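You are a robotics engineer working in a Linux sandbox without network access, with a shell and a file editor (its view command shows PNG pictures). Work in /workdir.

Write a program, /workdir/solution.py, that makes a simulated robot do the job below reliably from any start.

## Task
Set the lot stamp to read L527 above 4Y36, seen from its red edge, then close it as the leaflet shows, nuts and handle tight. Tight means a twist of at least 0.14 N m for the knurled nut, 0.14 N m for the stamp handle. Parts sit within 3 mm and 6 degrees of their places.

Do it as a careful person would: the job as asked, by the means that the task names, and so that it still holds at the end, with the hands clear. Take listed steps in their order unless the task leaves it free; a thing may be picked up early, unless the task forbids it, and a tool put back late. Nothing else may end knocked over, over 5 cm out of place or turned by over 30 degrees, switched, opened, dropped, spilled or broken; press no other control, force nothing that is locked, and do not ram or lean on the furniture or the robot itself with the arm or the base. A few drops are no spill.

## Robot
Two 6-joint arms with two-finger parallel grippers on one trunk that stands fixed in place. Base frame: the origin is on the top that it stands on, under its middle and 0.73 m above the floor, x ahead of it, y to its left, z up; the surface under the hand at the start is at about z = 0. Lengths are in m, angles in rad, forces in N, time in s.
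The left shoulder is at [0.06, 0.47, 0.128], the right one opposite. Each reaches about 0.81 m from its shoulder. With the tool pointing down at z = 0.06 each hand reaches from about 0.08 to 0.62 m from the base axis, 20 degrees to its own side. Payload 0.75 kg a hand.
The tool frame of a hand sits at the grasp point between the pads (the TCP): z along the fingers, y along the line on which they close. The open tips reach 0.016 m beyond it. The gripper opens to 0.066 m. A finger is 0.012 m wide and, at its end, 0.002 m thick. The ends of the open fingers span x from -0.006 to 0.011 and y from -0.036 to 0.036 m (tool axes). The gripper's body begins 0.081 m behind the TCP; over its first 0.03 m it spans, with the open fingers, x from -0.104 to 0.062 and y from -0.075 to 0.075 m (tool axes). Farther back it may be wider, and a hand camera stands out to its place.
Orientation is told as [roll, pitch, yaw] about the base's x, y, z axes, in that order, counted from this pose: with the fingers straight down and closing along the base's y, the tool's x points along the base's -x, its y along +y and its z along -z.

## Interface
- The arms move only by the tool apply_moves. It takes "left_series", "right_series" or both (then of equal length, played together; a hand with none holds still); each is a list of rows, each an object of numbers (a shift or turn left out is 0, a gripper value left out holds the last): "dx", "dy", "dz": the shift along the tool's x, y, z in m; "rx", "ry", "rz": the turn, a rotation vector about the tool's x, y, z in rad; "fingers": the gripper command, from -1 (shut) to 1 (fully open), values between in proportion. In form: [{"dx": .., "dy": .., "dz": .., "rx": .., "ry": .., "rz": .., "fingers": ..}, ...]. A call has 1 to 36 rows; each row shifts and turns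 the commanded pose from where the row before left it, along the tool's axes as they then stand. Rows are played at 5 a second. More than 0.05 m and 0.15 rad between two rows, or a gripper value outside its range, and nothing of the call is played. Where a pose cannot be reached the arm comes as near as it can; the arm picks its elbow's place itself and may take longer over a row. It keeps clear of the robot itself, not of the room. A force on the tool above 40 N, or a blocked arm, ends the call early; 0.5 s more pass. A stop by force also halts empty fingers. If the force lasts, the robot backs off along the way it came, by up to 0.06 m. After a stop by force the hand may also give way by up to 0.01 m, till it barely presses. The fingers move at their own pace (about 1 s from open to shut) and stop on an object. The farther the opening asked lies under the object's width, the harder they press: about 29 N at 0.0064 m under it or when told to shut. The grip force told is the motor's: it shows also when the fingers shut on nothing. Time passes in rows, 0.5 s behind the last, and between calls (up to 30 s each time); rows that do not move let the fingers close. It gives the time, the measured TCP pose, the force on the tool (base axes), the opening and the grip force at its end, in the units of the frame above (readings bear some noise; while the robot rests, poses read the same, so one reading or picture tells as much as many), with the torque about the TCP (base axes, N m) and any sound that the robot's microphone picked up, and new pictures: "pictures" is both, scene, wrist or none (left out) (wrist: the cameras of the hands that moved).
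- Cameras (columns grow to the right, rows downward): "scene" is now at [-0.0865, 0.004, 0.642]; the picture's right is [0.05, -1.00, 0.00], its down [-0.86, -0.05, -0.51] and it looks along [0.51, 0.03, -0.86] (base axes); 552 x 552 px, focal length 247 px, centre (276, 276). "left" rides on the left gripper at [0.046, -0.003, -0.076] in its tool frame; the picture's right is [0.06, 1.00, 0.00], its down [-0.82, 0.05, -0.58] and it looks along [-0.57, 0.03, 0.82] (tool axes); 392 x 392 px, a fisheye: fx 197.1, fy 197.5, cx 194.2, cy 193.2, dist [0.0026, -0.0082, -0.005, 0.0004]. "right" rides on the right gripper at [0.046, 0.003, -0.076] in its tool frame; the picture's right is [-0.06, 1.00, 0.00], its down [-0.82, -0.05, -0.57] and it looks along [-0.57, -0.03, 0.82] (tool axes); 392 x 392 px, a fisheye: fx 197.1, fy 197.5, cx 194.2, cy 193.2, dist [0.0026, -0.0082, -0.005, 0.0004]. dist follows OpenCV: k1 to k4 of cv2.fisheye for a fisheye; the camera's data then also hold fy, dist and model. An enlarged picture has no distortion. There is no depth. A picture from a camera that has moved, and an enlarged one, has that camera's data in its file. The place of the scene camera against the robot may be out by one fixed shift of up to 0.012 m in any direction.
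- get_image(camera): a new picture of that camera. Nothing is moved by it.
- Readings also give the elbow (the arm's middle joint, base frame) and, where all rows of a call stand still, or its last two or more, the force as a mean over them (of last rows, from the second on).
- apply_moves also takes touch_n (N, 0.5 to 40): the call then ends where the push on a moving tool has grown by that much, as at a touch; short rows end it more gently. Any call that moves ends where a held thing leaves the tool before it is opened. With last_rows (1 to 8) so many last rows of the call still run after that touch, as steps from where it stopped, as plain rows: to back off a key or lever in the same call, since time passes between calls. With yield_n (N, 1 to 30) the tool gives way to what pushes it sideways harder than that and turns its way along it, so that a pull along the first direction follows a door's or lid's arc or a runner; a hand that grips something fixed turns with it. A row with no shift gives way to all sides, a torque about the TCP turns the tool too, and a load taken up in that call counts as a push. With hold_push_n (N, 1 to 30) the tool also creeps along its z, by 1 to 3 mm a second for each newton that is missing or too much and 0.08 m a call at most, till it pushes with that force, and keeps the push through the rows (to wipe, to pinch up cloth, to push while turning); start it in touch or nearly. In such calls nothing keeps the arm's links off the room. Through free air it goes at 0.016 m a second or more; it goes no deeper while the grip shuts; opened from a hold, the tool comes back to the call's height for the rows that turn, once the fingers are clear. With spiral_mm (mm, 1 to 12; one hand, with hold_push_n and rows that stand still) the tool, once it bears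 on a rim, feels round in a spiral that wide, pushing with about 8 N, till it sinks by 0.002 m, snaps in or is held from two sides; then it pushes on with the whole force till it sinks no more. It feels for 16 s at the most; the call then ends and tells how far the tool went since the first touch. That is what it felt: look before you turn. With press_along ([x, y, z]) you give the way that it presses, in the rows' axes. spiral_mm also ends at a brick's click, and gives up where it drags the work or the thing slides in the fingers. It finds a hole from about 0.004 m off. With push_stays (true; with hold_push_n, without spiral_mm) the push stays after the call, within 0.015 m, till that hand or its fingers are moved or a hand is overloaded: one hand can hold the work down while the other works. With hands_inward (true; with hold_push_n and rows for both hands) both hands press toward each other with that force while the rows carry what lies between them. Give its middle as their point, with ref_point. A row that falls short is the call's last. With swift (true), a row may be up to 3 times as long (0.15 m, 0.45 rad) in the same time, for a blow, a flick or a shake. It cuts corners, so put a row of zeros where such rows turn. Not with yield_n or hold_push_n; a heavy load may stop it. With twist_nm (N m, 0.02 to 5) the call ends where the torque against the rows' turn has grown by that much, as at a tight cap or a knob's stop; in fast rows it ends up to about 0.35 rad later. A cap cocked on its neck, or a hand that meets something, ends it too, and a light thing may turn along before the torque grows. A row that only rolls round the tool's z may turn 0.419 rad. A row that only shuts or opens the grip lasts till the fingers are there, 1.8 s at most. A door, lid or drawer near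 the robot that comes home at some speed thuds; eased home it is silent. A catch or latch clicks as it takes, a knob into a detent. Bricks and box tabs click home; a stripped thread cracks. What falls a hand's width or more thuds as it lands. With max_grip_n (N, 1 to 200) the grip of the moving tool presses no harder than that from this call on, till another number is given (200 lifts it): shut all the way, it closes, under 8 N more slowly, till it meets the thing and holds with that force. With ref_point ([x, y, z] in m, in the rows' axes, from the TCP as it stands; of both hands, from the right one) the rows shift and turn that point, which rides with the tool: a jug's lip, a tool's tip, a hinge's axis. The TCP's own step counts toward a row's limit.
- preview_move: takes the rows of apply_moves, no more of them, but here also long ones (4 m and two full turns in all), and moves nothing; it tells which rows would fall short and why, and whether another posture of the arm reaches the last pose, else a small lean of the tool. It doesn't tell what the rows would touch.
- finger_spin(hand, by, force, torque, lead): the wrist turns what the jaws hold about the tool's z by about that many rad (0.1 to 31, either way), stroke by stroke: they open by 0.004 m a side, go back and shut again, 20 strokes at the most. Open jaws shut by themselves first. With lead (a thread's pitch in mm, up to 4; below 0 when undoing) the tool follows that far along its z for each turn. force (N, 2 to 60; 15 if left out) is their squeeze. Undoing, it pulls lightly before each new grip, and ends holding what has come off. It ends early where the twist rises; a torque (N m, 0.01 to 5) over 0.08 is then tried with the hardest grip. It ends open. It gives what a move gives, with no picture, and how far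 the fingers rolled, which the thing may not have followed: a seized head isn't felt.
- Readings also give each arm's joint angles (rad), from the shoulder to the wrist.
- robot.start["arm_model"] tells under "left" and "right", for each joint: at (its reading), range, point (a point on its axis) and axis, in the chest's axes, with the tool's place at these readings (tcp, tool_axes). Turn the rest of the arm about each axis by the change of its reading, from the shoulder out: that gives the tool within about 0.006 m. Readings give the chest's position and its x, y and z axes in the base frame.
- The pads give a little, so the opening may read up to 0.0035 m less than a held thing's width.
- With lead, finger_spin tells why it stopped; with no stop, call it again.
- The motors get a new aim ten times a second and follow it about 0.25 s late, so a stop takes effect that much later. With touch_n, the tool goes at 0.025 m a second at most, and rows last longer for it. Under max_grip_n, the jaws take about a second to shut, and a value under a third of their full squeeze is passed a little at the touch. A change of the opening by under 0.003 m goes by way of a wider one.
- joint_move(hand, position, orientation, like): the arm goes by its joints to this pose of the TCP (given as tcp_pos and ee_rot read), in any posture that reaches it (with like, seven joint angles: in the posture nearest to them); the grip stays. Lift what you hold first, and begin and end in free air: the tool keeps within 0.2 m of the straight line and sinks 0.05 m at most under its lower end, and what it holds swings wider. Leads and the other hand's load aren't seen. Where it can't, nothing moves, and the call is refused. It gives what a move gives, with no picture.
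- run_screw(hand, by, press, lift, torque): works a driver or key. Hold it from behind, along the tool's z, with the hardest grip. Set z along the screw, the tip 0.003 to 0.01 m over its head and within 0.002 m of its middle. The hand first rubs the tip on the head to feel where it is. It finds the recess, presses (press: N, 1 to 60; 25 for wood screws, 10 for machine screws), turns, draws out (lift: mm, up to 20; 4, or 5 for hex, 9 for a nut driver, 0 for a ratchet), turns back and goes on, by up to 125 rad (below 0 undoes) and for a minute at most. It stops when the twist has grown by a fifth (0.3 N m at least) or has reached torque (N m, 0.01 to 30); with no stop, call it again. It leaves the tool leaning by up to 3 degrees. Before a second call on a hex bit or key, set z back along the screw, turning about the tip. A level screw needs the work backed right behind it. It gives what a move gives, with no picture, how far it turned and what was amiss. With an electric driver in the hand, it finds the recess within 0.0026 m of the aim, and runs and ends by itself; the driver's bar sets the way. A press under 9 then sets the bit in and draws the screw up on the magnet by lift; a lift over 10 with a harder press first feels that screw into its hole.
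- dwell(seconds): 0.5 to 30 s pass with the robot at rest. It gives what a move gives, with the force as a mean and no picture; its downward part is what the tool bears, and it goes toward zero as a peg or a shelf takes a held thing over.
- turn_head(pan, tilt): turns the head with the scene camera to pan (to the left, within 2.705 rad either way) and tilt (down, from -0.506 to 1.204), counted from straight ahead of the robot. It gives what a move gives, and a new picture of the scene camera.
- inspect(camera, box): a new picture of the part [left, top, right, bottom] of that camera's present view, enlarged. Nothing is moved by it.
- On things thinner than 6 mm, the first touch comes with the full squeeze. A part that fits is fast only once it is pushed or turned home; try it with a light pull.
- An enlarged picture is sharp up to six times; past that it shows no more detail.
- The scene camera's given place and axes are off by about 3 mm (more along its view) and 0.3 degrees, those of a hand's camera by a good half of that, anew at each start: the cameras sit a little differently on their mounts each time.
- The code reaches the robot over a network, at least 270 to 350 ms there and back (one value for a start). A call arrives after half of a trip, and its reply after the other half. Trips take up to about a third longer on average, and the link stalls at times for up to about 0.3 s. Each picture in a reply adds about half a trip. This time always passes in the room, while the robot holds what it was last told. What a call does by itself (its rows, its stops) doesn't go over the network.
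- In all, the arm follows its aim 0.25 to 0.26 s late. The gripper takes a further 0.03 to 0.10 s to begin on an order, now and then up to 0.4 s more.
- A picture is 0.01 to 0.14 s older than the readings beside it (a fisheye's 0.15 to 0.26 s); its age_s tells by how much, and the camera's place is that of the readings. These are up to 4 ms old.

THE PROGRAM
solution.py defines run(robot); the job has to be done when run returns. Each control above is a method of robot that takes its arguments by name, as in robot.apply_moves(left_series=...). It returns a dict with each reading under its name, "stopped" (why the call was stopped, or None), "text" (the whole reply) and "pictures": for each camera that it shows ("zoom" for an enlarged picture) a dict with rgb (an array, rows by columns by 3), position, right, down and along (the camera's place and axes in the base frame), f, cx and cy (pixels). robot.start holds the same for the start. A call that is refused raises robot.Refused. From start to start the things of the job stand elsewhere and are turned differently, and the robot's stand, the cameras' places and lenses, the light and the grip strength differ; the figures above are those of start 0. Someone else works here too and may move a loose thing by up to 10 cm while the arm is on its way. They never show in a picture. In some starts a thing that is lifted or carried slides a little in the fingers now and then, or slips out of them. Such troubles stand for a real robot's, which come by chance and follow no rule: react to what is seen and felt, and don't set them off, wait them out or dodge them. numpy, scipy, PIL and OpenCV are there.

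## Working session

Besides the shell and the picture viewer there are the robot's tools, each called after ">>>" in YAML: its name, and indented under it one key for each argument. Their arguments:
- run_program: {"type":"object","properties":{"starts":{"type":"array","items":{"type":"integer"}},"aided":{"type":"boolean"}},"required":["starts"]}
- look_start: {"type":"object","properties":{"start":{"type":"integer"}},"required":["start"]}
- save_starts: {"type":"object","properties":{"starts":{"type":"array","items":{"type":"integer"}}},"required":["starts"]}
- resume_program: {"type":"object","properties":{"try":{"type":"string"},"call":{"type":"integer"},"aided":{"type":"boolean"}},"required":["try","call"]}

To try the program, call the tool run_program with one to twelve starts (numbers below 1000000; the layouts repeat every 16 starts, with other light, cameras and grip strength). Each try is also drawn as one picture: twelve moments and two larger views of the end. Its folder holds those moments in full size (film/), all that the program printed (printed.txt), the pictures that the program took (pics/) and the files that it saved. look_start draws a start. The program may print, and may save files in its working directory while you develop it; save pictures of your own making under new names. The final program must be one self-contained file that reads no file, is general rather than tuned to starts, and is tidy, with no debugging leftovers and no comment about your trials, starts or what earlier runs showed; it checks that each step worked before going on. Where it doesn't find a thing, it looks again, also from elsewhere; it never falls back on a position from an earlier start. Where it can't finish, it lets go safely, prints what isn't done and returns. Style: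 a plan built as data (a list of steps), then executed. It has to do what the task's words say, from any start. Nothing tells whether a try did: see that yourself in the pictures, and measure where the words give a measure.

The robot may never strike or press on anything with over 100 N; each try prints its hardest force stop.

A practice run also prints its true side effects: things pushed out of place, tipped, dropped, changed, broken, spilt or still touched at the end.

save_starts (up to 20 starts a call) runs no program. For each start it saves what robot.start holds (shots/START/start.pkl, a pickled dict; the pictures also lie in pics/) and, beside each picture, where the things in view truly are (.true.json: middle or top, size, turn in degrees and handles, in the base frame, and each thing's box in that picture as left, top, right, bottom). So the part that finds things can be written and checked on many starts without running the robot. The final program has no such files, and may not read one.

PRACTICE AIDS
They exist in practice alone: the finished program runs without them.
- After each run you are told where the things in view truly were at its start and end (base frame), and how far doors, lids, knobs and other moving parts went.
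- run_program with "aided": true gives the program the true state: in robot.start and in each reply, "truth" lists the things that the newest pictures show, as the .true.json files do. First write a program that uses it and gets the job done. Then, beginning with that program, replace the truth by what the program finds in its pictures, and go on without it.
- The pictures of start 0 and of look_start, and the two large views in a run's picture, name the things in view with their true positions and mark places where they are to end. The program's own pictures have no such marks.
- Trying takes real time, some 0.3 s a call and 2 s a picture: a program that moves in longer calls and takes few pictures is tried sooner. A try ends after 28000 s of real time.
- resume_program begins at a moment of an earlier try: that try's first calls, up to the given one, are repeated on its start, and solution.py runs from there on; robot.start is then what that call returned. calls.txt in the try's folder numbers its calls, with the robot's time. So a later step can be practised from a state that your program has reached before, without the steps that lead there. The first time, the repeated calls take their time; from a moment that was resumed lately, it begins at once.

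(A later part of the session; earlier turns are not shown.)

```bash
cd /workdir; cat src/g_hand.py
```

```text
# ---------------------------------------------------------------- what one hand can do

FLEX = 0.4  # a blocked arm reads lower than it is, by this share of the way that it has left to go
PARKING = [(0.24, 0.58, 0.3), (0.02, 0.72, 0.32)]
SEARCH_PATTERN = [[(0, 0), (0, 0)], [(0, 0), (0.7, 0)], [(0, 0), (-0.7, 0)], [(0, 0.7), (0, -0.7)],
                  [(0.8, 0.8), (-0.8, -0.8)], [(0.8, -0.8), (-0.8, 0.8)], [(1.5, 0), (-1.5, 0)], [(0, 1.5), (0, -1.5)]]


class Hand(Arm):
    """An arm that knows the bench and what it holds; grip is the held thing's pose in the tool's axes."""

    def __init__(self, robot, name, bench):
        super().__init__(robot, name)
        self.bench = bench
        self.held, self.grip = None, None
        self.idle_twists = [0.03]
        bench.robot_parts.append((ARM_BASE, pose(self.links.shoulder * [1, 1, 0])))

    # -- getting about

    @staticmethod
    @functools.lru_cache(None)
    def hull(opening_mm):
        """Points on the hand, and the room that each of them should be left."""
        heights = [16, 12, 8, 4, 0, -5, -11, -18, -26, -34, -42, -56, -68]
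        points = np.concatenate(Fingers(opening_mm * MM).skin(heights) + [PALM.points])
        return points, np.interp(points[:, 2], [-0.08, 0.016], [4 * MM, 1 * MM])

    def room_at(self, T, opening, skip=(), load=False):
        points, wanted = self.hull(round(opening / MM))
        if load and self.held:
            skin = carry(self.grip, self.held.kind.skin)
            points, wanted = np.r_[points, skin], np.r_[wanted, np.zeros(len(skin))]
        points = carry(T, points)
        return np.min(np.minimum(self.bench.room(points, (self.held, *skip)), points[:, 2]) - wanted)

    def lifted(self, T, floor):
        """T raised till the hand and its load are above a floor, and drawn in till it is in reach."""
        points = self.hull(round(self.opening / MM))[0]
        if self.held:
            points = np.r_[points, carry(self.grip, self.held.kind.skin)]
        T = raised(T, max(0, floor - carry(T, points)[:, 2].min()))
        inward = rot(self.bearing(carry(T, self.links.wrist)) * Z) @ -X
        return pose(inward * 1.2 * max(0, 0.008 - self.links.slack(T))) @ T

    def arc(self, start, end, draw_in=0, ahead=0):
        """Poses that swing round the shoulder, bent in or ahead midway, with the wrist's joints turning evenly."""
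        q0, q1 = self.links.rough(start), self.links.rough(end)
        polar = np.array([[norm((T[:3, 3] - self.links.shoulder)[:2]), self.bearing(T[:3, 3]), T[2, 3]]
                          for T in (start, end)])
        turn = np.abs(q1 - q0)
        length = norm(gap(end, start)[:3]) + draw_in + 2 * ahead
        count = int(max(length / 0.025, (turn[0] + turn[3:].max()) / 0.12)) + 2
        poses = []
        for share in np.interp(np.arange(1, count + 1), [0, 1, count - 1, count], [0, 0.4 / count, 1 - 0.4 / count, 1]):
            radius, bearing, z = polar[0] + share * (polar[1] - polar[0])
            bend = np.sin(np.pi * share) ** 0.5
            radius -= min(draw_in, max(0, radius - 0.25)) * bend
            position = self.links.shoulder * [1, 1, 0] + radius * rot(bearing * Z) @ X + z * Z + ahead * bend * X
            poses.append(pose(position, self.links.forward(q0 + share * (q1 - q0))[:3, :3]))
        return poses

    def ways_to(self, target):
        start = self.tool
        if norm(gap(target, start)[:2]) < 0.03 and np.abs(self.joints_for(target) - self.q).max() < 0.7:
            yield self.line(target)
        under = np.array([T[:3, 3] for T in self.arc(start, target)])
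        for extra, bend in itertools.product((0.015, 0.05, 0.12), [(0, 0), (0.08, 0), (0, 0.04), (0.18, 0), (0, 0.1)]):
            floor = self.bench.height_near(under, [self.held]) + extra
            up, over = self.lifted(start, floor), self.lifted(target, floor)
            across = [self.lifted(T, floor) for T in self.arc(up, over, *bend)]
            yield self.line(up, 0.02) + across + self.line(target, start=over)

    def travel(self, target, opening=None):
        """Go to a pose over whatever stands between."""
        self.anchor(self.command)
        widest = max(self.opening, opening or 0)
        wanted = min([8 * MM] + [self.room_at(T, widest, load=True) - MM for T in (self.tool, target)])
        for poses in self.ways_to(target):
            if all(self.reaches(T, 0.1) and self.room_at(T, widest, load=True) > wanted for T in poses[2:]):
                return self.follow(poses, opening=opening, rest=2)
        raise Setback(f"the {self.name} hand found no free way")

    def park(self, place=PARKING[0]):
        position = np.array(place) * [1, np.sign(self.links.shoulder[1]), 1]
        if norm(self.tool[:3, 3] - position) > 0.04:
            self.travel(pointing(position, 0))

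    # -- looking

    def viewpoint(self, point, distance, yaws=(0, 50, -50, 100, -100, 150, -150), lean=(0, 0, 0), floor=0, ahead=12):
        """The first free pose for looking down at a point; yaws and lean count from the arm's bearing."""
        bearing = self.bearing(point)
        for out, yaw in itertools.product((0, 10, 20, 30, -15, -30, 40), yaws):
            T = self.viewing(point, distance, bearing + yaw * DEG, rot(bearing * Z) @ (lean - out * DEG * Y), ahead * DEG)
            T = self.lifted(T, floor) if self.links.slack(T) > -0.02 else T
            if self.reaches(T, 0.5) and self.room_at(T, FULL_OPENING) > 0.02:
                return T
        return None

    def hover(self, thing, ahead=12):
        T = self.viewpoint(thing.middle, 0.15 + 0.7 * thing.shape.high.max(), ahead=ahead)
        if T is None:
            raise Setback(f"the {self.name} hand cannot get over the {thing}")
        self.travel(T, opening=0.05)

    def look_round(self, shape, T, reach, grain=0):
        points = carry(T, shape.points[::5])
        return self.look(np.concatenate([points + reach * way for way in (X, -X, Y, -Y)]), grain)

    def hiding(self, thing):
        if self.held:
            self.held.pose = self.tool @ self.grip
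        return self.bench.bodies_near(thing.middle, [thing])

    def make_out(self, thing):
        """What shows of a loose thing near where it is thought to be, resting in whichever way."""
        view = self.look_round(thing.shape, thing.pose, 0.022)
        floor = carry(thing.pose, thing.kind.skin)[:, 2].min()
        spread = at_rest(4, 4 if thing.kind is PLATES else 1)
        found = []
        for z in floor + np.array([0, -7, 7, -14]) * MM:
            if not found or z > -4 * MM and found[-1].match < 1.7 * GOOD_MATCH[thing.shape]:
                pixel = view.project(thing.middle)
                found.append(recognise(view, thing.kind, pixel, z, 0.018, spread, self.hiding(thing)))
        return max(found, key=Thing.sureness)

    def scout(self, thing):
        """Go over a loose thing, and tell afresh how it rests and which sign it bears."""
        for ahead in (17, 31, 3):
            self.hover(thing, ahead)
            seen = self.make_out(thing)
            in_glare = thing.kind is TYPES and seen.sign is None and abs(seen.pose[2, 2]) > 0.8
            if seen.sureness() > GOOD_MATCH[thing.shape] and not in_glare:
                break
        if seen.sureness() < GOOD_MATCH[thing.shape]:
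            raise Setback(f"the {thing} is not where it was")
        thing.pose, thing.sign, thing.seen_by = seen.pose, seen.sign, self
        self.bench.note(thing)

    def examine(self, thing, reach, turn, spread):
        """Measure a thing at rest that should be within reach and turn of where it was last seen."""
        view = self.look_round(thing.shape, thing.pose, reach)
        step = 1.5 * MM / norm(thing.shape.high - thing.shape.middle)
        count = 0 if thing.kind.round and abs(thing.pose[2, 2]) > 0.95 else int(turn / step)
        guesses = [pose(thing.middle, rot(k * step * Z)) @ pose(-thing.middle) @ thing.pose
                   for k in sorted(range(-count, count + 1), key=abs)]
        fit = measure(view, thing.shape, guesses, reach, spread, self.hiding(thing))
        if fit.match < GOOD_MATCH[thing.shape] or fit.count < 30:
            raise Setback(f"the {thing} is not where it was")
        thing.place(fit.pose)
        return view

    def examine_stamp(self):
        bench = self.bench
        bench.move_stamp(bench.frame, flat(bench.frame.pose[:3, 3] * [1, 1, 0], yaw_of(bench.frame.pose)))
        self.examine(bench.cover, 0.01, 7 * DEG, at_rest(2, 0.15))
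        bench.move_stamp(bench.cover, bench.cover.pose)

    def examine_held(self):
        """Measure how the held thing sits in the fingers, in which it may have slid."""
        self.check_hold()
        kind = self.held.kind
        view = self.look_round(kind.shape, self.tool @ self.grip, 5 * MM, grain=0.24 * MM)
        spread = spread_in(self.tool, (2, 0.6, 2), kind.play)
        twists = (0, -2, 2, -4, 4, -7, 7, -10, 10) if kind is PLATES else (0,)
        slides = [self.tool @ pose(drop * MM * Z) @ self.grip @ flat([0, 0, 0], twist * DEG)
                  for twist in twists for drop in (0, 3, 6, -3)]
        fit = measure(view, kind.shape, slides, 5 * MM, spread)
        if fit.match < 0.8 * GOOD_MATCH[kind.shape]:
            raise Setback(f"the {self.held} sits badly in the fingers")
        self.grip = inv(self.tool) @ fit.pose

    # -- taking and leaving

    def holds(self):
        if self.held and self.opening < self.held.kind.span(self.grip) - 9 * MM:
            self.held = None
        return self.held is not None

    def check_hold(self):
        thing = self.held
        if not self.holds():
            raise Setback(f"the {thing} has left the fingers")

    def close_on(self, thing):
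        """Shut the fingers. They square a type up, and their opening tells which of its sides they hold."""
        self.set_fingers(0)
        kind, grip = thing.kind, inv(self.tool) @ thing.pose
        if kind is TYPES:
            across = grip[:3, :3] @ np.rint(grip[1, :3])
            grip = pose(PAD, swing(unit(across), Y)) @ pose(-PAD) @ grip
            if thing.sign is None and abs(self.opening + PAD_GIVE - kind.span(grip)) > 2 * MM:
                grip = grip @ flat([0, 0, 0], 90 * DEG)
        if abs(self.opening + PAD_GIVE - kind.span(grip)) > 3 * MM:
            raise Setback(f"the fingers did not close squarely on the {thing}")
        grip[1, 3] -= carry(grip, kind.hold)[1]
        self.held, self.grip = thing, grip

    def pick(self, thing, grip, side_room):
        """Take a thing so that it has the given pose in the tool's axes, and lift it clear."""
        span = thing.kind.span(grip)
        over = inv(grip) @ pose((carry(grip, thing.shape.points)[:, 2].min().clip(-0.015) - 0.026) * Z)
        self.travel(self.lifted(thing.pose @ over @ pose(-0.012 * Z), 0), opening=span + 2 * side_room)
        for reach, turn in (0.012 if thing.seen_by is self else 0.02, 12 * DEG), (0.004, 0):
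            self.examine(thing, reach, turn, at_rest(3, 2 if thing.kind is PLATES else 0.5))
            self.go(thing.pose @ over, rest=2)
        self.settle(thing.pose @ over, within=0.2 * side_room, tries=2)
        target = thing.pose @ inv(grip)
        self.go(target, step=0.008)
        self.settle(target, within=0.8 * MM)
        if norm(gap(target, self.tool)[:3]) > 4 * MM:
            raise Setback(f"the fingers did not get round the {thing}")
        self.close_on(thing)
        self.friction.forget(0.005)
        self.rise(0.02)

    def rise(self, height):
        self.go(self.lifted(raised(self.tool, height), 0), step=0.008)

    def let_go(self):
        """Ease any push, open a little and draw back along the fingers."""
        if self.held:
            self.held.place(self.tool @ self.grip)
        self.drive([self.q])
        self.held = None
        self.set_fingers(self.opening + 0.012)
        self.go(self.lifted(self.tool @ pose(-0.035 * Z), 0), step=0.008, rest=2)

    def set_down(self, T, look=True):
        self.travel(self.lifted(raised(T, 0.025) @ inv(self.grip), 0))
        if look:
            self.examine_held()
        self.go(raised(T, 0.007) @ inv(self.grip), step=0.008)
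        self.go(raised(T, -0.003) @ inv(self.grip), step=0.003, free=False)
        self.check_hold()
        thing = self.held
        self.let_go()
        thing.place(T)
        thing.seen_by = self if thing.kind is not TYPES or thing.sign else None

    # -- fitting a held part into the stamp

    def sight(self, place):
        """Look past the held part at the stamp, and give the part's pose at its place."""
        self.check_hold()
        self.examine_stamp()
        self.examine_held()
        cover, seat = self.bench.cover, place.nearest(self.bench.frame, self.tool @ self.grip)
        shape, T, reach = (STUD, seat, 0.008) if place.kind is NUTS else (cover.shape, cover.pose, 0.022)
        self.send([], rest=1)
        view = self.look_round(shape, T, 0) if place.kind is PLATES else self.look_round(STUD, seat, reach)
        fit = measure(view, shape, [T], 2 * MM, spread_in(np.eye(3), (1, 1, 0.1), (0.1, 0.1, 0.2)),
                      self.hiding(cover) if shape is not STUD else [(NUT, self.tool @ self.grip)])
        return fit.pose @ inv(T) @ seat if fit.match > GOOD_MATCH[shape] and fit.count > 25 else seat

    def lowering(self, z):
        """The posture in which the shoulder alone has brought the held part's foot to some height."""
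        foot = (self.tool @ self.grip)[:3, 3]
        return self.q + np.eye(6)[1] * (z - foot[2]) / self.links.jacobian(self.q + self.offsets, foot)[2, 1]

    def sinking(self, z):
        """The posture in which the shoulder and the wrist have brought the foot straight down to some height."""
        foot, change = (self.tool @ self.grip)[:3, 3], np.zeros(6)
        ways, joints = [0, 1, 2, 5], [1, 3, 4, 5]
        jacobian = self.links.jacobian(self.q + self.offsets, foot)[np.ix_(ways, joints)]
        change[joints] = np.linalg.solve(jacobian, [0, 0, z - foot[2], 0])
        return self.q + change

    def aim(self, mouth):
        """Hold the part just over a pose, so that lowering it from the shoulder takes it there."""
        over = raised(mouth, 3.5 * MM) @ inv(self.grip)
        self.go(over, step=0.008)
        self.settle(over, within=1.2 * MM, tries=2)
        for _ in range(10):
            landing = self.links.forward(self.lowering(mouth[2, 3]) + self.offsets) @ self.grip
            miss = gap(mouth, landing)
            miss[5] *= not self.held.kind.round
            if not -2 * MM < gap(self.tool, over)[2] < 3.5 * MM:
                self.follow([over])
            elif norm(miss[:2]) > 0.35 * MM or abs(miss[5]) * self.held.shape.high[0] > 0.25 * MM:
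                self.trim(landing[:3, 3], 0.8 * miss)
            else:
                break

    def push_home(self, seat):
        """Lower the part for as long as it gives way; tells whether it went in."""
        kind = self.held.kind
        height, aimed, posture = kind.lead_in, kind.lead_in - 5 * MM, self.lowering
        while True:
            self.drive(np.linspace(self.q, posture(seat[2, 3] + aimed), 5)[1:], free=False)
            before, height = height, gap(self.tool @ self.grip, seat)[2]
            if not kind.thread + 1.5 * MM < height < before - 1.5 * MM:
                return height + FLEX * max(0, height - aimed) < (kind.lead_in + kind.thread) / 2
            aimed, posture = max(height - 7 * MM, kind.thread - 2 * MM), self.sinking

    def insert(self, place, seat):
        kind = place.kind
        for offsets in SEARCH_PATTERN:
            aside = 1.5 * (carry(self.grip, kind.skin)[:, 0].max() - PAD[0])
            over = raised(seat, kind.lead_in + 0.018 + aside / 2) @ inv(self.grip)
            self.travel(self.lifted(pose(-aside * unit(over[:3, 0] * [1, 1, 0])) @ over, 0))
            seat = self.sight(place)
            if not self.reaches(seat @ inv(self.grip), 0.3):
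                raise Setback(f"the place of the {self.held} is out of reach")
            self.go(raised(seat, kind.lead_in + 0.01) @ inv(self.grip))
            for offset in offsets:
                self.aim(seat @ pose(np.r_[np.array(offset) * MM, kind.lead_in]))
                if self.push_home(seat):
                    return self.let_go()
                self.go(raised(self.tool, seat[2, 3] + kind.lead_in + 4 * MM - (self.tool @ self.grip)[2, 3]))
        raise Setback(f"the {self.held} does not go in")

    def sits(self, thing, place):
        """Look whether a part is in its place, and bears the right sign the right way round."""
        if thing.kind is not PLATES:
            self.examine_stamp()
        seat = raised(place.nearest(self.bench.frame, thing.pose), thing.thread_left)
        view = self.look_round(thing.shape, seat, 0.006)
        fit = measure(view, thing.shape, [seat, raised(seat, 0.008)], 0.005, at_rest(3, 1), self.hiding(thing))
        miss = gap(fit.pose, seat)
        if thing.kind is TYPES:
            score, sign, upright = read_sign(view, fit.pose)
            if score < LEGIBLE:
                sign, upright = thing.sign, thing.pose
            if sign != place.sign or norm(gap(upright, seat)[3:]) > 8 * DEG:
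                return False
        return (fit.match > GOOD_MATCH[thing.shape] and norm(miss[:2]) < 4 * MM and miss[2] < 4 * MM
                and tilt_of(fit.pose) < 3 * DEG)

    # -- turning the nuts and the handle

    @property
    def roll(self):
        """How far the hand is turned clockwise from the arm's bearing."""
        return wrap(self.bearing(carry(self.tool, PAD)) - yaw_of(self.tool[:3, :3] @ DOWN))

    def upright(self, thing, roll, press=0):
        """The tool's pose round a threaded part, at some roll of the wrist."""
        point = carry(thing.pose, thing.kind.hold) - press * Z
        return pointing(point, self.bearing(point) - roll) @ pose(-PAD)

    def rolls(self, thing):
        """The longest run of wrist rolls through which this hand can turn a part."""
        rolls = np.linspace(-2.6, 2.6, 41)
        poses = [self.upright(thing, roll) for roll in rolls]
        low = [other for other in self.bench.stamp if other is thing or other.kind is not HANDLES]
        runs, count = ndimage.label([self.reaches(T, 0.1) and self.room_at(T, 0.05, low) > 4 * MM for T in poses])
        return max((rolls[runs == i + 1] for i in range(count)), key=len, default=[])

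    def reach_round(self, thing, roll):
        """Bring the open fingers from elsewhere to both sides of a threaded part."""
        self.travel(self.lifted(self.upright(thing, roll, -0.04), 0), opening=thing.kind.width[0] + 0.014)
        self.examine_stamp()
        self.track(thing, 0.008)
        self.go(self.upright(thing, roll), step=0.008, rest=2)

    def track(self, thing, reach):
        """Measure how high a threaded part stands, and whether the stamp has crept under it."""
        before = thing.pose
        self.examine(thing, reach, 0, at_rest(3, 0.1))
        shift = gap(thing.pose, before)[:3]
        thing.seat = raised(thing.seat, shift[2])
        self.bench.move_stamp(thing, pose(shift) @ before)

    def regrip(self, thing, roll):
        if self.opening < thing.kind.width[0] + 0.005:
            self.drive([self.q])
            self.set_fingers(thing.kind.width[0] + 0.014)
            self.anchor(self.command)
            self.follow([self.upright(thing, back) for back in np.r_[np.arange(self.roll, roll, -0.14), roll]], rest=2)
        self.track(thing, 0.005)
        self.settle(self.upright(thing, roll), within=0.6 * MM)
        self.set_fingers(0)
        if abs(self.opening - thing.kind.width[0]) > 5 * MM:
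            raise Setback(f"the fingers did not close on the {thing}")

    def stroke(self, thing, end, press=2.5 * MM):
        """Turn a gripped part to some roll, pressing the stamp to the bench."""
        start = self.roll
        rolls = np.linspace(start, end, 2 + int(abs(end - start) / 0.13))[1:]
        self.follow([self.upright(thing, roll, press) for roll in rolls], free=False, rest=3)
        sunk = (self.roll - start) * thing.kind.pitch
        thing.thread_left -= sunk
        thing.pose, thing.seat = raised(thing.pose, -sunk), raised(thing.seat, -sunk)

    def wind(self, thing, end, twist):
        """Turn a gripped part toward some roll, gently near its seat; tells whether it took that much twist."""
        felt = [0] * 9
        while self.roll < end - 0.06 and len(felt) < 90:
            step = np.interp(felt[-1], [0.05, twist], [0.17, 0.05])
            if felt[-1] < 0.1:
                step = np.clip((thing.thread_left - 0.35 * MM) / thing.kind.pitch, step, 1.8)
            self.stroke(thing, min(self.roll + step, end), np.interp(max(felt), [0.08, 0.16], [2.5, 4]) * MM)
            if thing.thread_left > MM:
                self.idle_twists.append(self.twist)
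            felt.append(self.twist - np.median(self.idle_twists).clip(0.03, 0.1))
            if min(felt[-2:]) > twist or np.median(felt[-9:]) > 0.8 * twist:
                return True
        return False

    def screw(self, thing, place, twist, short):
        """Turn a part down, stroke by stroke, till it takes some twist or is that far short of its seat."""
        kind, rolls = thing.kind, self.rolls(thing)
        self.reach_round(thing, rolls[0])
        for _ in range(int(2 * kind.thread / kind.pitch / np.ptp(rolls))):
            self.regrip(thing, rolls[0])
            seen = thing.seat[2, 3] - place.position[2] * MM
            thing.thread_left = min(kind.thread, np.clip(thing.thread_left, seen - 1.6 * MM, seen + MM))
            tight = self.wind(thing, min(rolls[-1], rolls[0] + (thing.thread_left - short) / kind.pitch), twist)
            if tight and thing.thread_left > 1.5 * MM:
                self.stroke(thing, rolls[0])
            elif tight or thing.thread_left < short + 0.05 * MM:
                return self.let_go()
        raise Setback(f"the {thing} does not screw down")

    def unscrew(self, thing, angle):
        rolls = self.rolls(thing)
        start = min(max(self.roll, rolls[0] + angle), rolls[-1])
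        self.reach_round(thing, start)
        self.regrip(thing, start)
        self.stroke(thing, max(rolls[0], start - angle))
        self.let_go()
```

```bash
cd /workdir; cat src/d_arm.py src/e_signs.py
```

```text
# ---------------------------------------------------------------- the arms

DOWN = np.diag([-1.0, 1.0, -1.0])
FULL_OPENING, MOST_ROWS = 0.066, 36


class Setback(Exception):
    """A step did not go as meant; it can be tried again after a fresh look."""


def pointing(position, yaw, lean=(0, 0, 0)):
    return pose(position, rot(lean) @ rot(yaw * Z) @ DOWN)


def read_pose(position, angles):
    return pose(position, Rotation.from_euler("xyz", angles).as_matrix() @ DOWN)


class Linkage:
    """The kinematics of one arm, from the model that the robot gives of itself."""

    JOINTS = [0, 1, 3, 4, 5, 6]

    def __init__(self, model, chest):
        self.axes = unit(np.array(model["axis"])[self.JOINTS])
        self.points = np.array(model["point"])[self.JOINTS] + chest
        self.limits = np.array(model["range"])[self.JOINTS]
        self.tool = pose(model["tcp"] + chest, Rotation.from_matrix(np.array(model["tool_axes"]).T).as_matrix())
        self.tool, self.points, self.axes = self.chain(-np.array(model["at"])[self.JOINTS])
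        self.shoulder, elbow, wrist = self.points[[1, 2, 4]]
        self.upper, self.fore = elbow - self.shoulder, wrist - elbow
        self.wrist = carry(inv(self.tool), wrist)

    def chain(self, q):
        T, points, axes = np.eye(4), [], []
        for angle, point, axis in zip(q, self.points, self.axes):
            points.append(carry(T, point))
            axes.append(T[:3, :3] @ axis)
            turn = rot(angle * axis)
            T = T @ pose(point - turn @ point, turn)
        return T @ self.tool, np.array(points), np.array(axes)

    def forward(self, q):
        return self.chain(q)[0]

    def jacobian(self, q, point=None):
        T, points, axes = self.chain(q)
        return np.hstack([np.cross(axes, (T[:3, 3] if point is None else point) - points), axes]).T

    def slack(self, T):
        """How much farther the wrist could be stretched from the shoulder."""
        return norm(self.upper) + norm(self.fore) - norm(carry(T, self.wrist) - self.shoulder)

    def rough(self, T):
        """The elbow-up joint angles for a tool pose, in closed form."""
        x, y, z = carry(T, self.wrist) - self.shoulder
        a, b, span = norm(self.upper), norm(self.fore), norm([x, y, z])
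        rise = np.arctan2(z, np.hypot(x, y))
        upper = rise + np.arccos(np.clip((a * a + span * span - b * b) / (2 * a * span), -1, 1))
        fore = rise - np.arccos(np.clip((b * b + span * span - a * a) / (2 * b * span), -1, 1))
        q = np.zeros(6)
        q[0] = np.arctan2(y, x) * np.sign(self.axes[0, 2])
        q[1] = np.arctan2(self.upper[2], self.upper[0]) - upper
        q[2] = np.arctan2(self.fore[2], self.fore[0]) - fore - q[1]
        along = unit(self.fore)
        basis = np.stack([along, Y, np.cross(along, Y)], axis=1)
        arm = rot(q[0] * self.axes[0]) @ rot((q[1] + q[2]) * Y)
        hand = basis.T @ arm.T @ T[:3, :3] @ self.tool[:3, :3].T @ basis
        q[3] = np.arctan2(hand[1, 0], -hand[2, 0]) * np.sign(self.axes[3] @ along)
        q[4] = np.arccos(np.clip(hand[0, 0], -1, 1))
        q[5] = np.arctan2(hand[0, 1], hand[0, 2]) * np.sign(self.axes[5] @ along)
        return q

    def inverse(self, T):
        q = self.rough(T)
        for _ in range(2):
            jacobian = self.jacobian(q)
            q += np.linalg.solve(jacobian.T @ jacobian + 1e-5 * np.eye(6), jacobian.T @ gap(T, self.forward(q)))
        return q


class Friction:
    """Tracks by how much each joint's command has to lead it: an offset and a half-width."""

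    USUAL = np.array([(0, 2.5), (-16, 16), (-6, 7), (0, 2.4), (0, 3.4), (0, 2.8)]) * 1e-3
    LEEWAY = np.array([(6, 2), (16, 8), (12, 5), (8, 2), (9, 2.5), (6, 2)]) * 1e-3

    def __init__(self):
        self.state = self.USUAL.copy()
        self.doubt = np.array([np.diag(leeway / 3) ** 2 for leeway in self.LEEWAY])

    def lead(self, direction, reach):
        offset, width = self.state.T.copy()
        offset[1] -= 0.05 * (reach - 0.35)
        width[1] += 0.02 * (reach - 0.35)
        return offset + direction * width

    def forget(self, amount):
        self.doubt[:, 0, 0] += np.square(amount)
        self.doubt[:, 1, 1] += np.square(np.minimum(amount, 0.5e-3))

    def learn(self, direction, reach, seen):
        surprise = seen - self.lead(direction, reach)
        for j in np.flatnonzero(direction):
            row = np.array([1, direction[j]])
            gain = self.doubt[j] @ row / (row @ self.doubt[j] @ row + 1.6e-3 ** 2)
            self.state[j] += gain * surprise[j]
            self.doubt[j] -= np.outer(gain, row @ self.doubt[j])
        self.state = self.state.clip(self.USUAL - self.LEEWAY, self.USUAL + self.LEEWAY * [1, 2])


class Arm:
    """One arm with its camera. Poses are true ones: the readings mended by the calibration."""

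    def __init__(self, robot, name):
        self.robot, self.name = robot, name
        start = robot.start
        self.links = Linkage(start["arm_model"][name], np.array(start["chest position"]))
        self.friction = Friction()
        self.offsets = np.zeros(6)
        self.take(start)
        self.command = self.reading
        self.lens = start["pictures"][name]
        self.read_mount = self.seen_mount = self.mount = inv(self.reading) @ camera_pose(self.lens)
        self.mount_doubt = 1.5 * MM

    def take(self, reply):
        def value(key):
            return np.array(reply[f"{self.name}_{key}"])

        self.reply = reply
        self.reading = read_pose(value("tcp_pos"), value("ee_rot"))
        self.opening, self.twist = float(value("gripper_width")), -value("wrist_torque") @ self.reading[:3, 2]
        self.q = self.links.inverse(self.reading)

    @property
    def tool(self):
        return self.links.forward(self.q + self.offsets)

    def joints_for(self, T):
        return self.links.inverse(T) - self.offsets

    def reach_at(self, q):
        return norm((self.links.chain(q)[1][4] - self.links.shoulder)[:2])

    def clears_base(self, q):
        """Whether the hand keeps as far from the arm's own base as the robot demands."""
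        T = self.links.forward(q)
        outward = (T[:3, 3] - self.links.shoulder) * [1, 1, 0]
        lean = -np.arcsin(T[:3, 2] @ unit(outward))
        return norm(outward) > np.interp(abs(q[5]), [0, 0.5, 1], [0.14, 0.168, 0.178]) - 0.045 * lean

    def reaches(self, T, margin=1.0):
        q = self.links.rough(T) - self.offsets
        low, high = self.links.limits.T
        close_in = norm((T[:3, 3] - self.links.shoulder)[:2]) < 0.25
        return (self.links.slack(T) > 0.012 * margin and abs(q[3]) < 2.2 and q[4] > 0.25
                and np.all((q > low + 0.1 * margin) & (q < high - 0.1 * margin))
                and (not close_in or self.clears_base(q) and self.clears_base(q + self.offsets)))

    def send(self, commands, opening=None, rest=0):
        """Play commanded poses as rows, which the robot takes to four decimals, then rest for some rows."""
        rows, aims = [], [self.command]
        for target in commands:
            start, way = aims[-1], gap(target, aims[-1])
            count = int(max(norm(way[:3]) / 0.048, norm(way[3:]) / 0.145)) + 1
            for i in range(count):
                row = gap(inv(aims[-1]) @ nudged(start, way * (i + 1) / count), np.eye(4)).round(4)
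                rows.append(dict(zip(("dx", "dy", "dz", "rx", "ry", "rz"), row.tolist())))
                aims.append(aims[-1] @ nudged(np.eye(4), row))
        rows += [{} for _ in range(rest)]
        if opening is not None:
            rows[0]["fingers"] = float(np.clip(2 * opening / FULL_OPENING - 1, -1, 1))
        for i in range(0, len(rows), MOST_ROWS):
            self.take(self.robot.apply_moves(**{f"{self.name}_series": rows[i:i + MOST_ROWS]}))
            self.command = aims[:i + MOST_ROWS + 1][-1]
            trouble = self.trouble()
            if trouble:
                self.relax()
                raise Setback(f"the {self.name} arm {trouble}")

    def trouble(self):
        lag = gap(self.command, self.reading)
        if self.reply["stopped"]:
            return str(self.reply["stopped"])
        if "out of reach" in self.reply["text"] or norm(lag[:3]) > 0.07 or norm(lag[3:]) > 0.5:
            return "fell short of its aim"
        return None

    def anchor(self, T):
        """Set the commanded pose outright; rows only count from it, and so let it drift."""
        position, angles = T[:3, 3].round(4), Rotation.from_matrix(T[:3, :3] @ DOWN).as_euler("xyz").round(3)
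        with contextlib.suppress(self.robot.Refused):
            self.take(self.robot.joint_move(hand=self.name, position=position.tolist(), orientation=angles.tolist(),
                                            like=list(map(float, self.reply[f"{self.name}_joint angles"]))))
            self.command = self.reading if self.reply["stopped"] else read_pose(position, angles)

    def relax(self):
        """Have the arm hold itself where it is, whatever its command was."""
        self.command = self.reading
        self.anchor(self.links.forward(self.q + Friction().lead(0, self.reach_at(self.q))))

    def drive(self, postures, free=True, rest=1, **options):
        """Follow joint postures, with the command leading each joint by its friction."""
        start = last = self.q
        direction, commands = np.zeros(6), []
        for q in postures:
            moving = np.abs(q - last) > 0.6e-3
            direction, last = np.where(moving, np.sign(q - last), direction), np.where(moving, q, last)
            aim = last + self.friction.lead(direction, self.reach_at(q))
            commands.append(self.links.forward(aim))
        self.send(commands, rest=rest, **options)
        travel = np.abs(last - start)
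        self.friction.forget(np.minimum(0.7e-3 + 0.02 * travel.max(), 4e-3) * (direction != 0))
        if free:
            stuck = (travel > 1.2e-3) & (np.abs(self.q - start) < 0.3 * travel)
            self.friction.learn(direction, self.reach_at(self.q), aim - self.q + 3e-3 * stuck * direction)

    def line(self, target, step=0.015, start=None):
        start = self.tool if start is None else start
        way = gap(target, start)
        count = int(max(norm(way[:3]) / step, norm(way[3:]) / 0.1)) + 1
        shares = np.r_[0.15, np.arange(1, count + 1)] / count
        return [nudged(start, way * share) for share in shares]

    def follow(self, poses, **options):
        self.drive([self.joints_for(T) for T in poses], **options)

    def go(self, target, step=0.015, **options):
        self.follow(self.line(target, step), **options)

    def settle(self, target, within=0.8 * MM, tries=3):
        for _ in range(tries):
            miss = gap(target, self.tool)
            if norm(miss[:2]) < within and abs(miss[2]) < 1.5 * within and norm(miss[3:]) < 0.7 * DEG:
                break
            self.follow([target])

    def trim(self, point, miss):
        """Shift a point of the tool a little sideways, and turn it, with the fine wrist joints alone."""
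        change, level = np.zeros(6), [0, 1, 5]
        change[3:] = np.linalg.solve(self.links.jacobian(self.q + self.offsets, point)[level, 3:], miss[level])
        self.drive([self.q + change], rest=0)

    def set_fingers(self, opening):
        self.send([], opening=opening, rest=2)

    def zoom(self, points, margin=8):
        """An enlarged picture of this hand's camera that frames the given points."""
        local = carry(inv(self.tool @ self.mount), points)
        off_axis = np.minimum(np.arctan2(norm(local[:, :2]), local[:, 2]), 52 * DEG)
        pixels = [self.lens["cx"], self.lens["cy"]] + self.lens["f"] * unit(local[:, :2]) * off_axis[:, None]
        size = len(self.lens["rgb"])
        half = np.clip(np.ptp(pixels, axis=0).max() / 2 + margin, size / 10, 0.31 * size)
        middle = np.clip((pixels.min(0) + pixels.max(0)) / 2, 0.07 * size + half, 0.93 * size - half)
        box = [int(v) for v in np.r_[middle - half, middle + half]]
        return self.robot.inspect(camera=self.name, box=box)["pictures"]["zoom"]

    def look(self, points, grain=0):
        """A view of some points without the fingers, blurred till detail of the size of grain is gone."""
        picture = self.zoom(points)
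        camera = self.tool @ self.mount
        scale = picture["f"] / norm(points.mean(0) - camera[:3, 3])
        view = View(picture, camera, blur=max(1.0 if picture["f"] < 700 else 1.3, grain * scale))
        for finger in Fingers(self.opening).skin([16, -42]) + Fingers(self.opening).skin([-42, -50, -56, -65]):
            view.blank(carry(self.tool, finger), 3 + 0.004 * view.f)
        return view

    def find_fingers(self):
        """Tell from the fingers' silhouette where the camera sits on its mount."""
        fingers = Fingers(self.opening)
        view = View(self.zoom(carry(self.tool, fingers.points)), self.read_mount, blur=1.0)
        view.smooth = np.minimum(view.smooth, 110)
        spread = [2 * MM] * 3 + [1e-4] * 3
        starts = [pose(np.array(shift) * MM) for shift in itertools.product((-2, 2), repeat=3)]
        fit = max((refine(view, fingers, T, spread, reach=0.03 * view.f, prior=np.eye(4)) for T in starts),
                  key=lambda fit: fit.match)
        if fit.match > 0.6:
            self.seen_mount = self.mount = inv(fit.pose) @ self.read_mount
            self.mount_doubt = 0.3 * MM
        return fit.match > 0.6

    def viewing(self, point, distance, yaw, lean, ahead):
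        """The tool pose from which the camera has a point at that distance, ahead of straight below it."""
        T = pointing([0, 0, 0], yaw, lean)
        return pose(point - carry(T, self.mount[:3, 3] + distance * rot(-ahead * Y) @ Z)) @ T

    def bearing(self, point):
        x, y = point[:2] - self.links.shoulder[:2]
        return np.arctan2(y, x)

    def calibrate(self, sightings, prior, spread):
        """Find the joints' offsets and the camera's place from fits of one thing at rest; gives its pose."""
        doubt = np.r_[np.array([2, 2, 2, 3, 3, 4]) * DEG, [self.mount_doubt] * 3, [0.2 * DEG] * 3, spread]
        floor = np.diag([0.25 * MM] * 3 + [0.12 * DEG] * 3) ** 2
        seen = [(q, inv(camera) @ fit.pose,
                 np.linalg.cholesky(np.linalg.inv(np.linalg.inv(fit.information) + floor)).T)
                for q, camera, fit in sightings]

        def unpack(x):
            x = x * doubt
            return x[:6], nudged(np.eye(4), x[6:12]) @ self.seen_mount, nudged(prior, x[12:])

        def misses(x):
            offsets, mount, T = unpack(x)
            return np.concatenate([x] + [weight @ gap(self.links.forward(q + offsets) @ mount @ local, T)
                                         for q, local, weight in seen])

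        result = least_squares(misses, np.zeros(18), loss="soft_l1", f_scale=3, max_nfev=15)
        self.offsets, self.mount, T = unpack(result.x)
        return T, np.sqrt(np.mean(result.fun[18:] ** 2))


# ---------------------------------------------------------------- telling the parts in a picture

SIGN_ART = {"L5274Y": """
    .##+........ .+########.. ...+####+... .#########+. ......###+.. ##+......##+
    .##+........ .+########.. ..########.. .#########+. .....+###+.. +##.....+##+
    .##+........ .+##........ .+##+..+##+. .......+##+. .....####+.. .##+....##+.
    .##+........ .+##........ .+##....##+. .......+#+.. ....##+##+.. .+##+..+##..
    .##+........ .+##........ ........##+. ......+##... ...+#+.##+.. ..##+..##+..
    .##+........ .+#######+.. .......+##.. ......##+... ...##..##+.. ..+##+###...
    .##+........ .+########.. ......+##+.. .....+##.... ..##+..##+.. ...+####+...
    .##+........ .+++...+##+. .....+##+... .....##+.... .+#+...##+.. ....###+....
    .##+........ ........###. ....###+.... ....+##..... .##....##+.. ....+##+....
    .##+........ ........###. ...###+..... ....##+..... +##########+ ....+##.....
    .##+........ .+++....###. ..###+...... ...+##+..... +##########+ ....+##.....
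    .###........ .###+..+##+. .+##+....... ...+##...... ......+##+.. ....+##.....
    .##########+ .+########.. .#########+. ...###...... .......##+.. ....+##.....
    .##########+ ..+#####+... .##########. ...###...... .......##+.. ....+##.....
""", "3689M": """
    ...#####+... ...+####+... ..+######... ..+#####+... ............
    ..########.. ..+#######.. .+###++###.. .+###+###+.. ###.....+##+
    .###...+##.. ..##+..+##+. .###...+##.. .###...###.. ###+....###+
    .+++...+##+. .+##........ .###...+##+. .##+....##+. ####....###+
    .......+##.. .+##........ .+##...+##.. .##+....##+. ##+#...+#+#+
    ......+##+.. .##+.+##+... ..###++##+.. .##+...+##+. ##+#+..##+#+
    ....+###+... .#########.. ...#####+... .###+..###+. ##.#+..#++#+
    ....+####+.. .###+..+##+. .+##+.+###.. ..########+. ##.##.+#.+#+
    .......+##+. .###....###. .##+....##+. ...+##+.##+. ##.+#+##.+#+
    ........##+. .###....###. .##+....##+. ........##+. ##..###+.+#+
    .##+....##+. .+##....###. .##+....##+. ..++...+##.. ##..###..+#+
    .###...+##+. ..##+..+##+. .###...+##+. .+##..+##+.. ##..+##..+#+
    .+########.. ..+#######.. .+#######+.. ..#######... ++...+....+.
    ..+#####+... ...+####+... ...+####+... ...+###+.... ............
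"""}


def sign_template(rows):
    """An underlined sign as printed on a type's back, at two pixels to the millimetre."""
    ink = np.pad([[".+#".index(mark) for mark in row] for row in rows + [mark * 12 for mark in "..+#"]], [(1,), (2,)])
    return -cv2.GaussianBlur(cv2.resize(ink.astype(np.float32), None, fx=2, fy=2), (0, 0), 0.7)


SIGNS = {sign: sign_template(art.split()[i::len(signs)]) for signs, art in SIGN_ART.items()
         for i, sign in enumerate(signs)}
LEGIBLE = 0.75
GOOD_MATCH = {FRAME: 0.4, TYPE: 0.38, PLATE: 0.38, NUT: 0.35, HANDLE: 0.25, STUD: 0.35, COLLAR_ON_TOP: 0.15}


def read_sign(view, T):
    """How well the back of a type matches a sign, that sign, and the pose in which it reads upright."""
    if unit(view.eye - T[:3, 3]) @ T[:3, 2] < 0.35:
        return 0, None, T
    back = np.dstack(np.broadcast_arrays(np.arange(-9.75, 10, 0.5), np.arange(11.75, -12, -0.5)[:, None], 28)) * MM
    readings = []
    for turn in np.arange(4) * 90 * DEG:
        turned = T @ flat([0, 0, 0], turn)
        face = cv2.GaussianBlur(view.colours(carry(turned, back)).mean(-1), (0, 0), 0.7)
        face /= cv2.blur(cv2.morphologyEx(face, cv2.MORPH_CLOSE, np.ones((11, 11))), (5, 5)) + 1
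        for sign, template in SIGNS.items():
            _, score, _, (column, row) = cv2.minMaxLoc(cv2.matchTemplate(face, template, cv2.TM_CCOEFF_NORMED))
            readings.append((score, sign, turned @ pose(np.array([column - 4, 4 - row, 0]) * 0.5 * MM)))
    return max(readings, key=lambda reading: reading[0])


def spread_in(axes, shifts, turns):
    """A covariance of poses, from standard deviations in millimetres and degrees along some axes."""
    root = np.kron(np.eye(2), axes[:3, :3]) * np.r_[np.array(shifts) * MM, np.array(turns) * DEG]
    return root @ root.T


def at_rest(height=1.0, lean=0.3):
    return spread_in(np.eye(3), (4, 4, height), (lean, lean, 5))


def measure(view, shape, guesses, reach, spread, others=(), keep=2):
    """The best fit of a shape near any of the guessed poses."""
    wide = max(4, 1.2 * MM * view.scale(carry(guesses[0], shape.middle)))
    fits = [refine(view, shape, T, spread, others, wide) for _, T in sweep(view, shape, guesses, reach, others, keep)]
    fit = max(fits, key=lambda fit: fit.match, default=Fit(guesses[0]))
    return refine(view, shape, fit.pose, spread, others) if fit.match else fit


def way_up(view, T):
    """The pose of a nut that lies flat. Its outline is the same either way up; from near by, the collar tells."""
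    over = pose(16 * MM * Z, rot(np.pi * X))
    T = T if T[2, 2] > 0 else T @ over
    collar = refine(view, COLLAR_ON_TOP, T, [0.4 * MM] * 3 + [0.1 * DEG] * 3)
    return T @ over if collar.match > GOOD_MATCH[COLLAR_ON_TOP] and view.scale(T[:3, 3]) > 2.5 / MM else T


def recognise(view, kind, pixel, floor, reach, spread, others=()):
    """The part of some kind that shows near a pixel, in whichever way it rests."""
    found = []
    for rest, yaws in kind.rests:
        top = carry(rest, kind.shape.middle) * [1, 1, 0] + carry(rest, kind.shape.corners)[:, 2].max() * kind.bulk * Z
        there = view.ground(pixel, floor + top[2])
        guesses = [flat(there, yaw) @ pose(-top) @ rest for yaw in yaws]
        fit = measure(view, kind.shape, guesses, reach, spread, others, keep=3)
        score, sign, T = read_sign(view, fit.pose) if kind is TYPES else (0, None, None)
        if score > LEGIBLE:
            fit = refine(view, TYPE, T, spread, others)
            found.append(Thing(kind, fit.pose, fit.match, sign, score))
            if tilt_of(T) < 20 * DEG and fit.match > GOOD_MATCH[TYPE]:
                break
        elif kind is NUTS and len(yaws) == 1:
            found.append(Thing(kind, way_up(view, fit.pose), fit.match))
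        else:
            found.append(Thing(kind, fit.pose, fit.match))
    return max(found, key=Thing.sureness)
```

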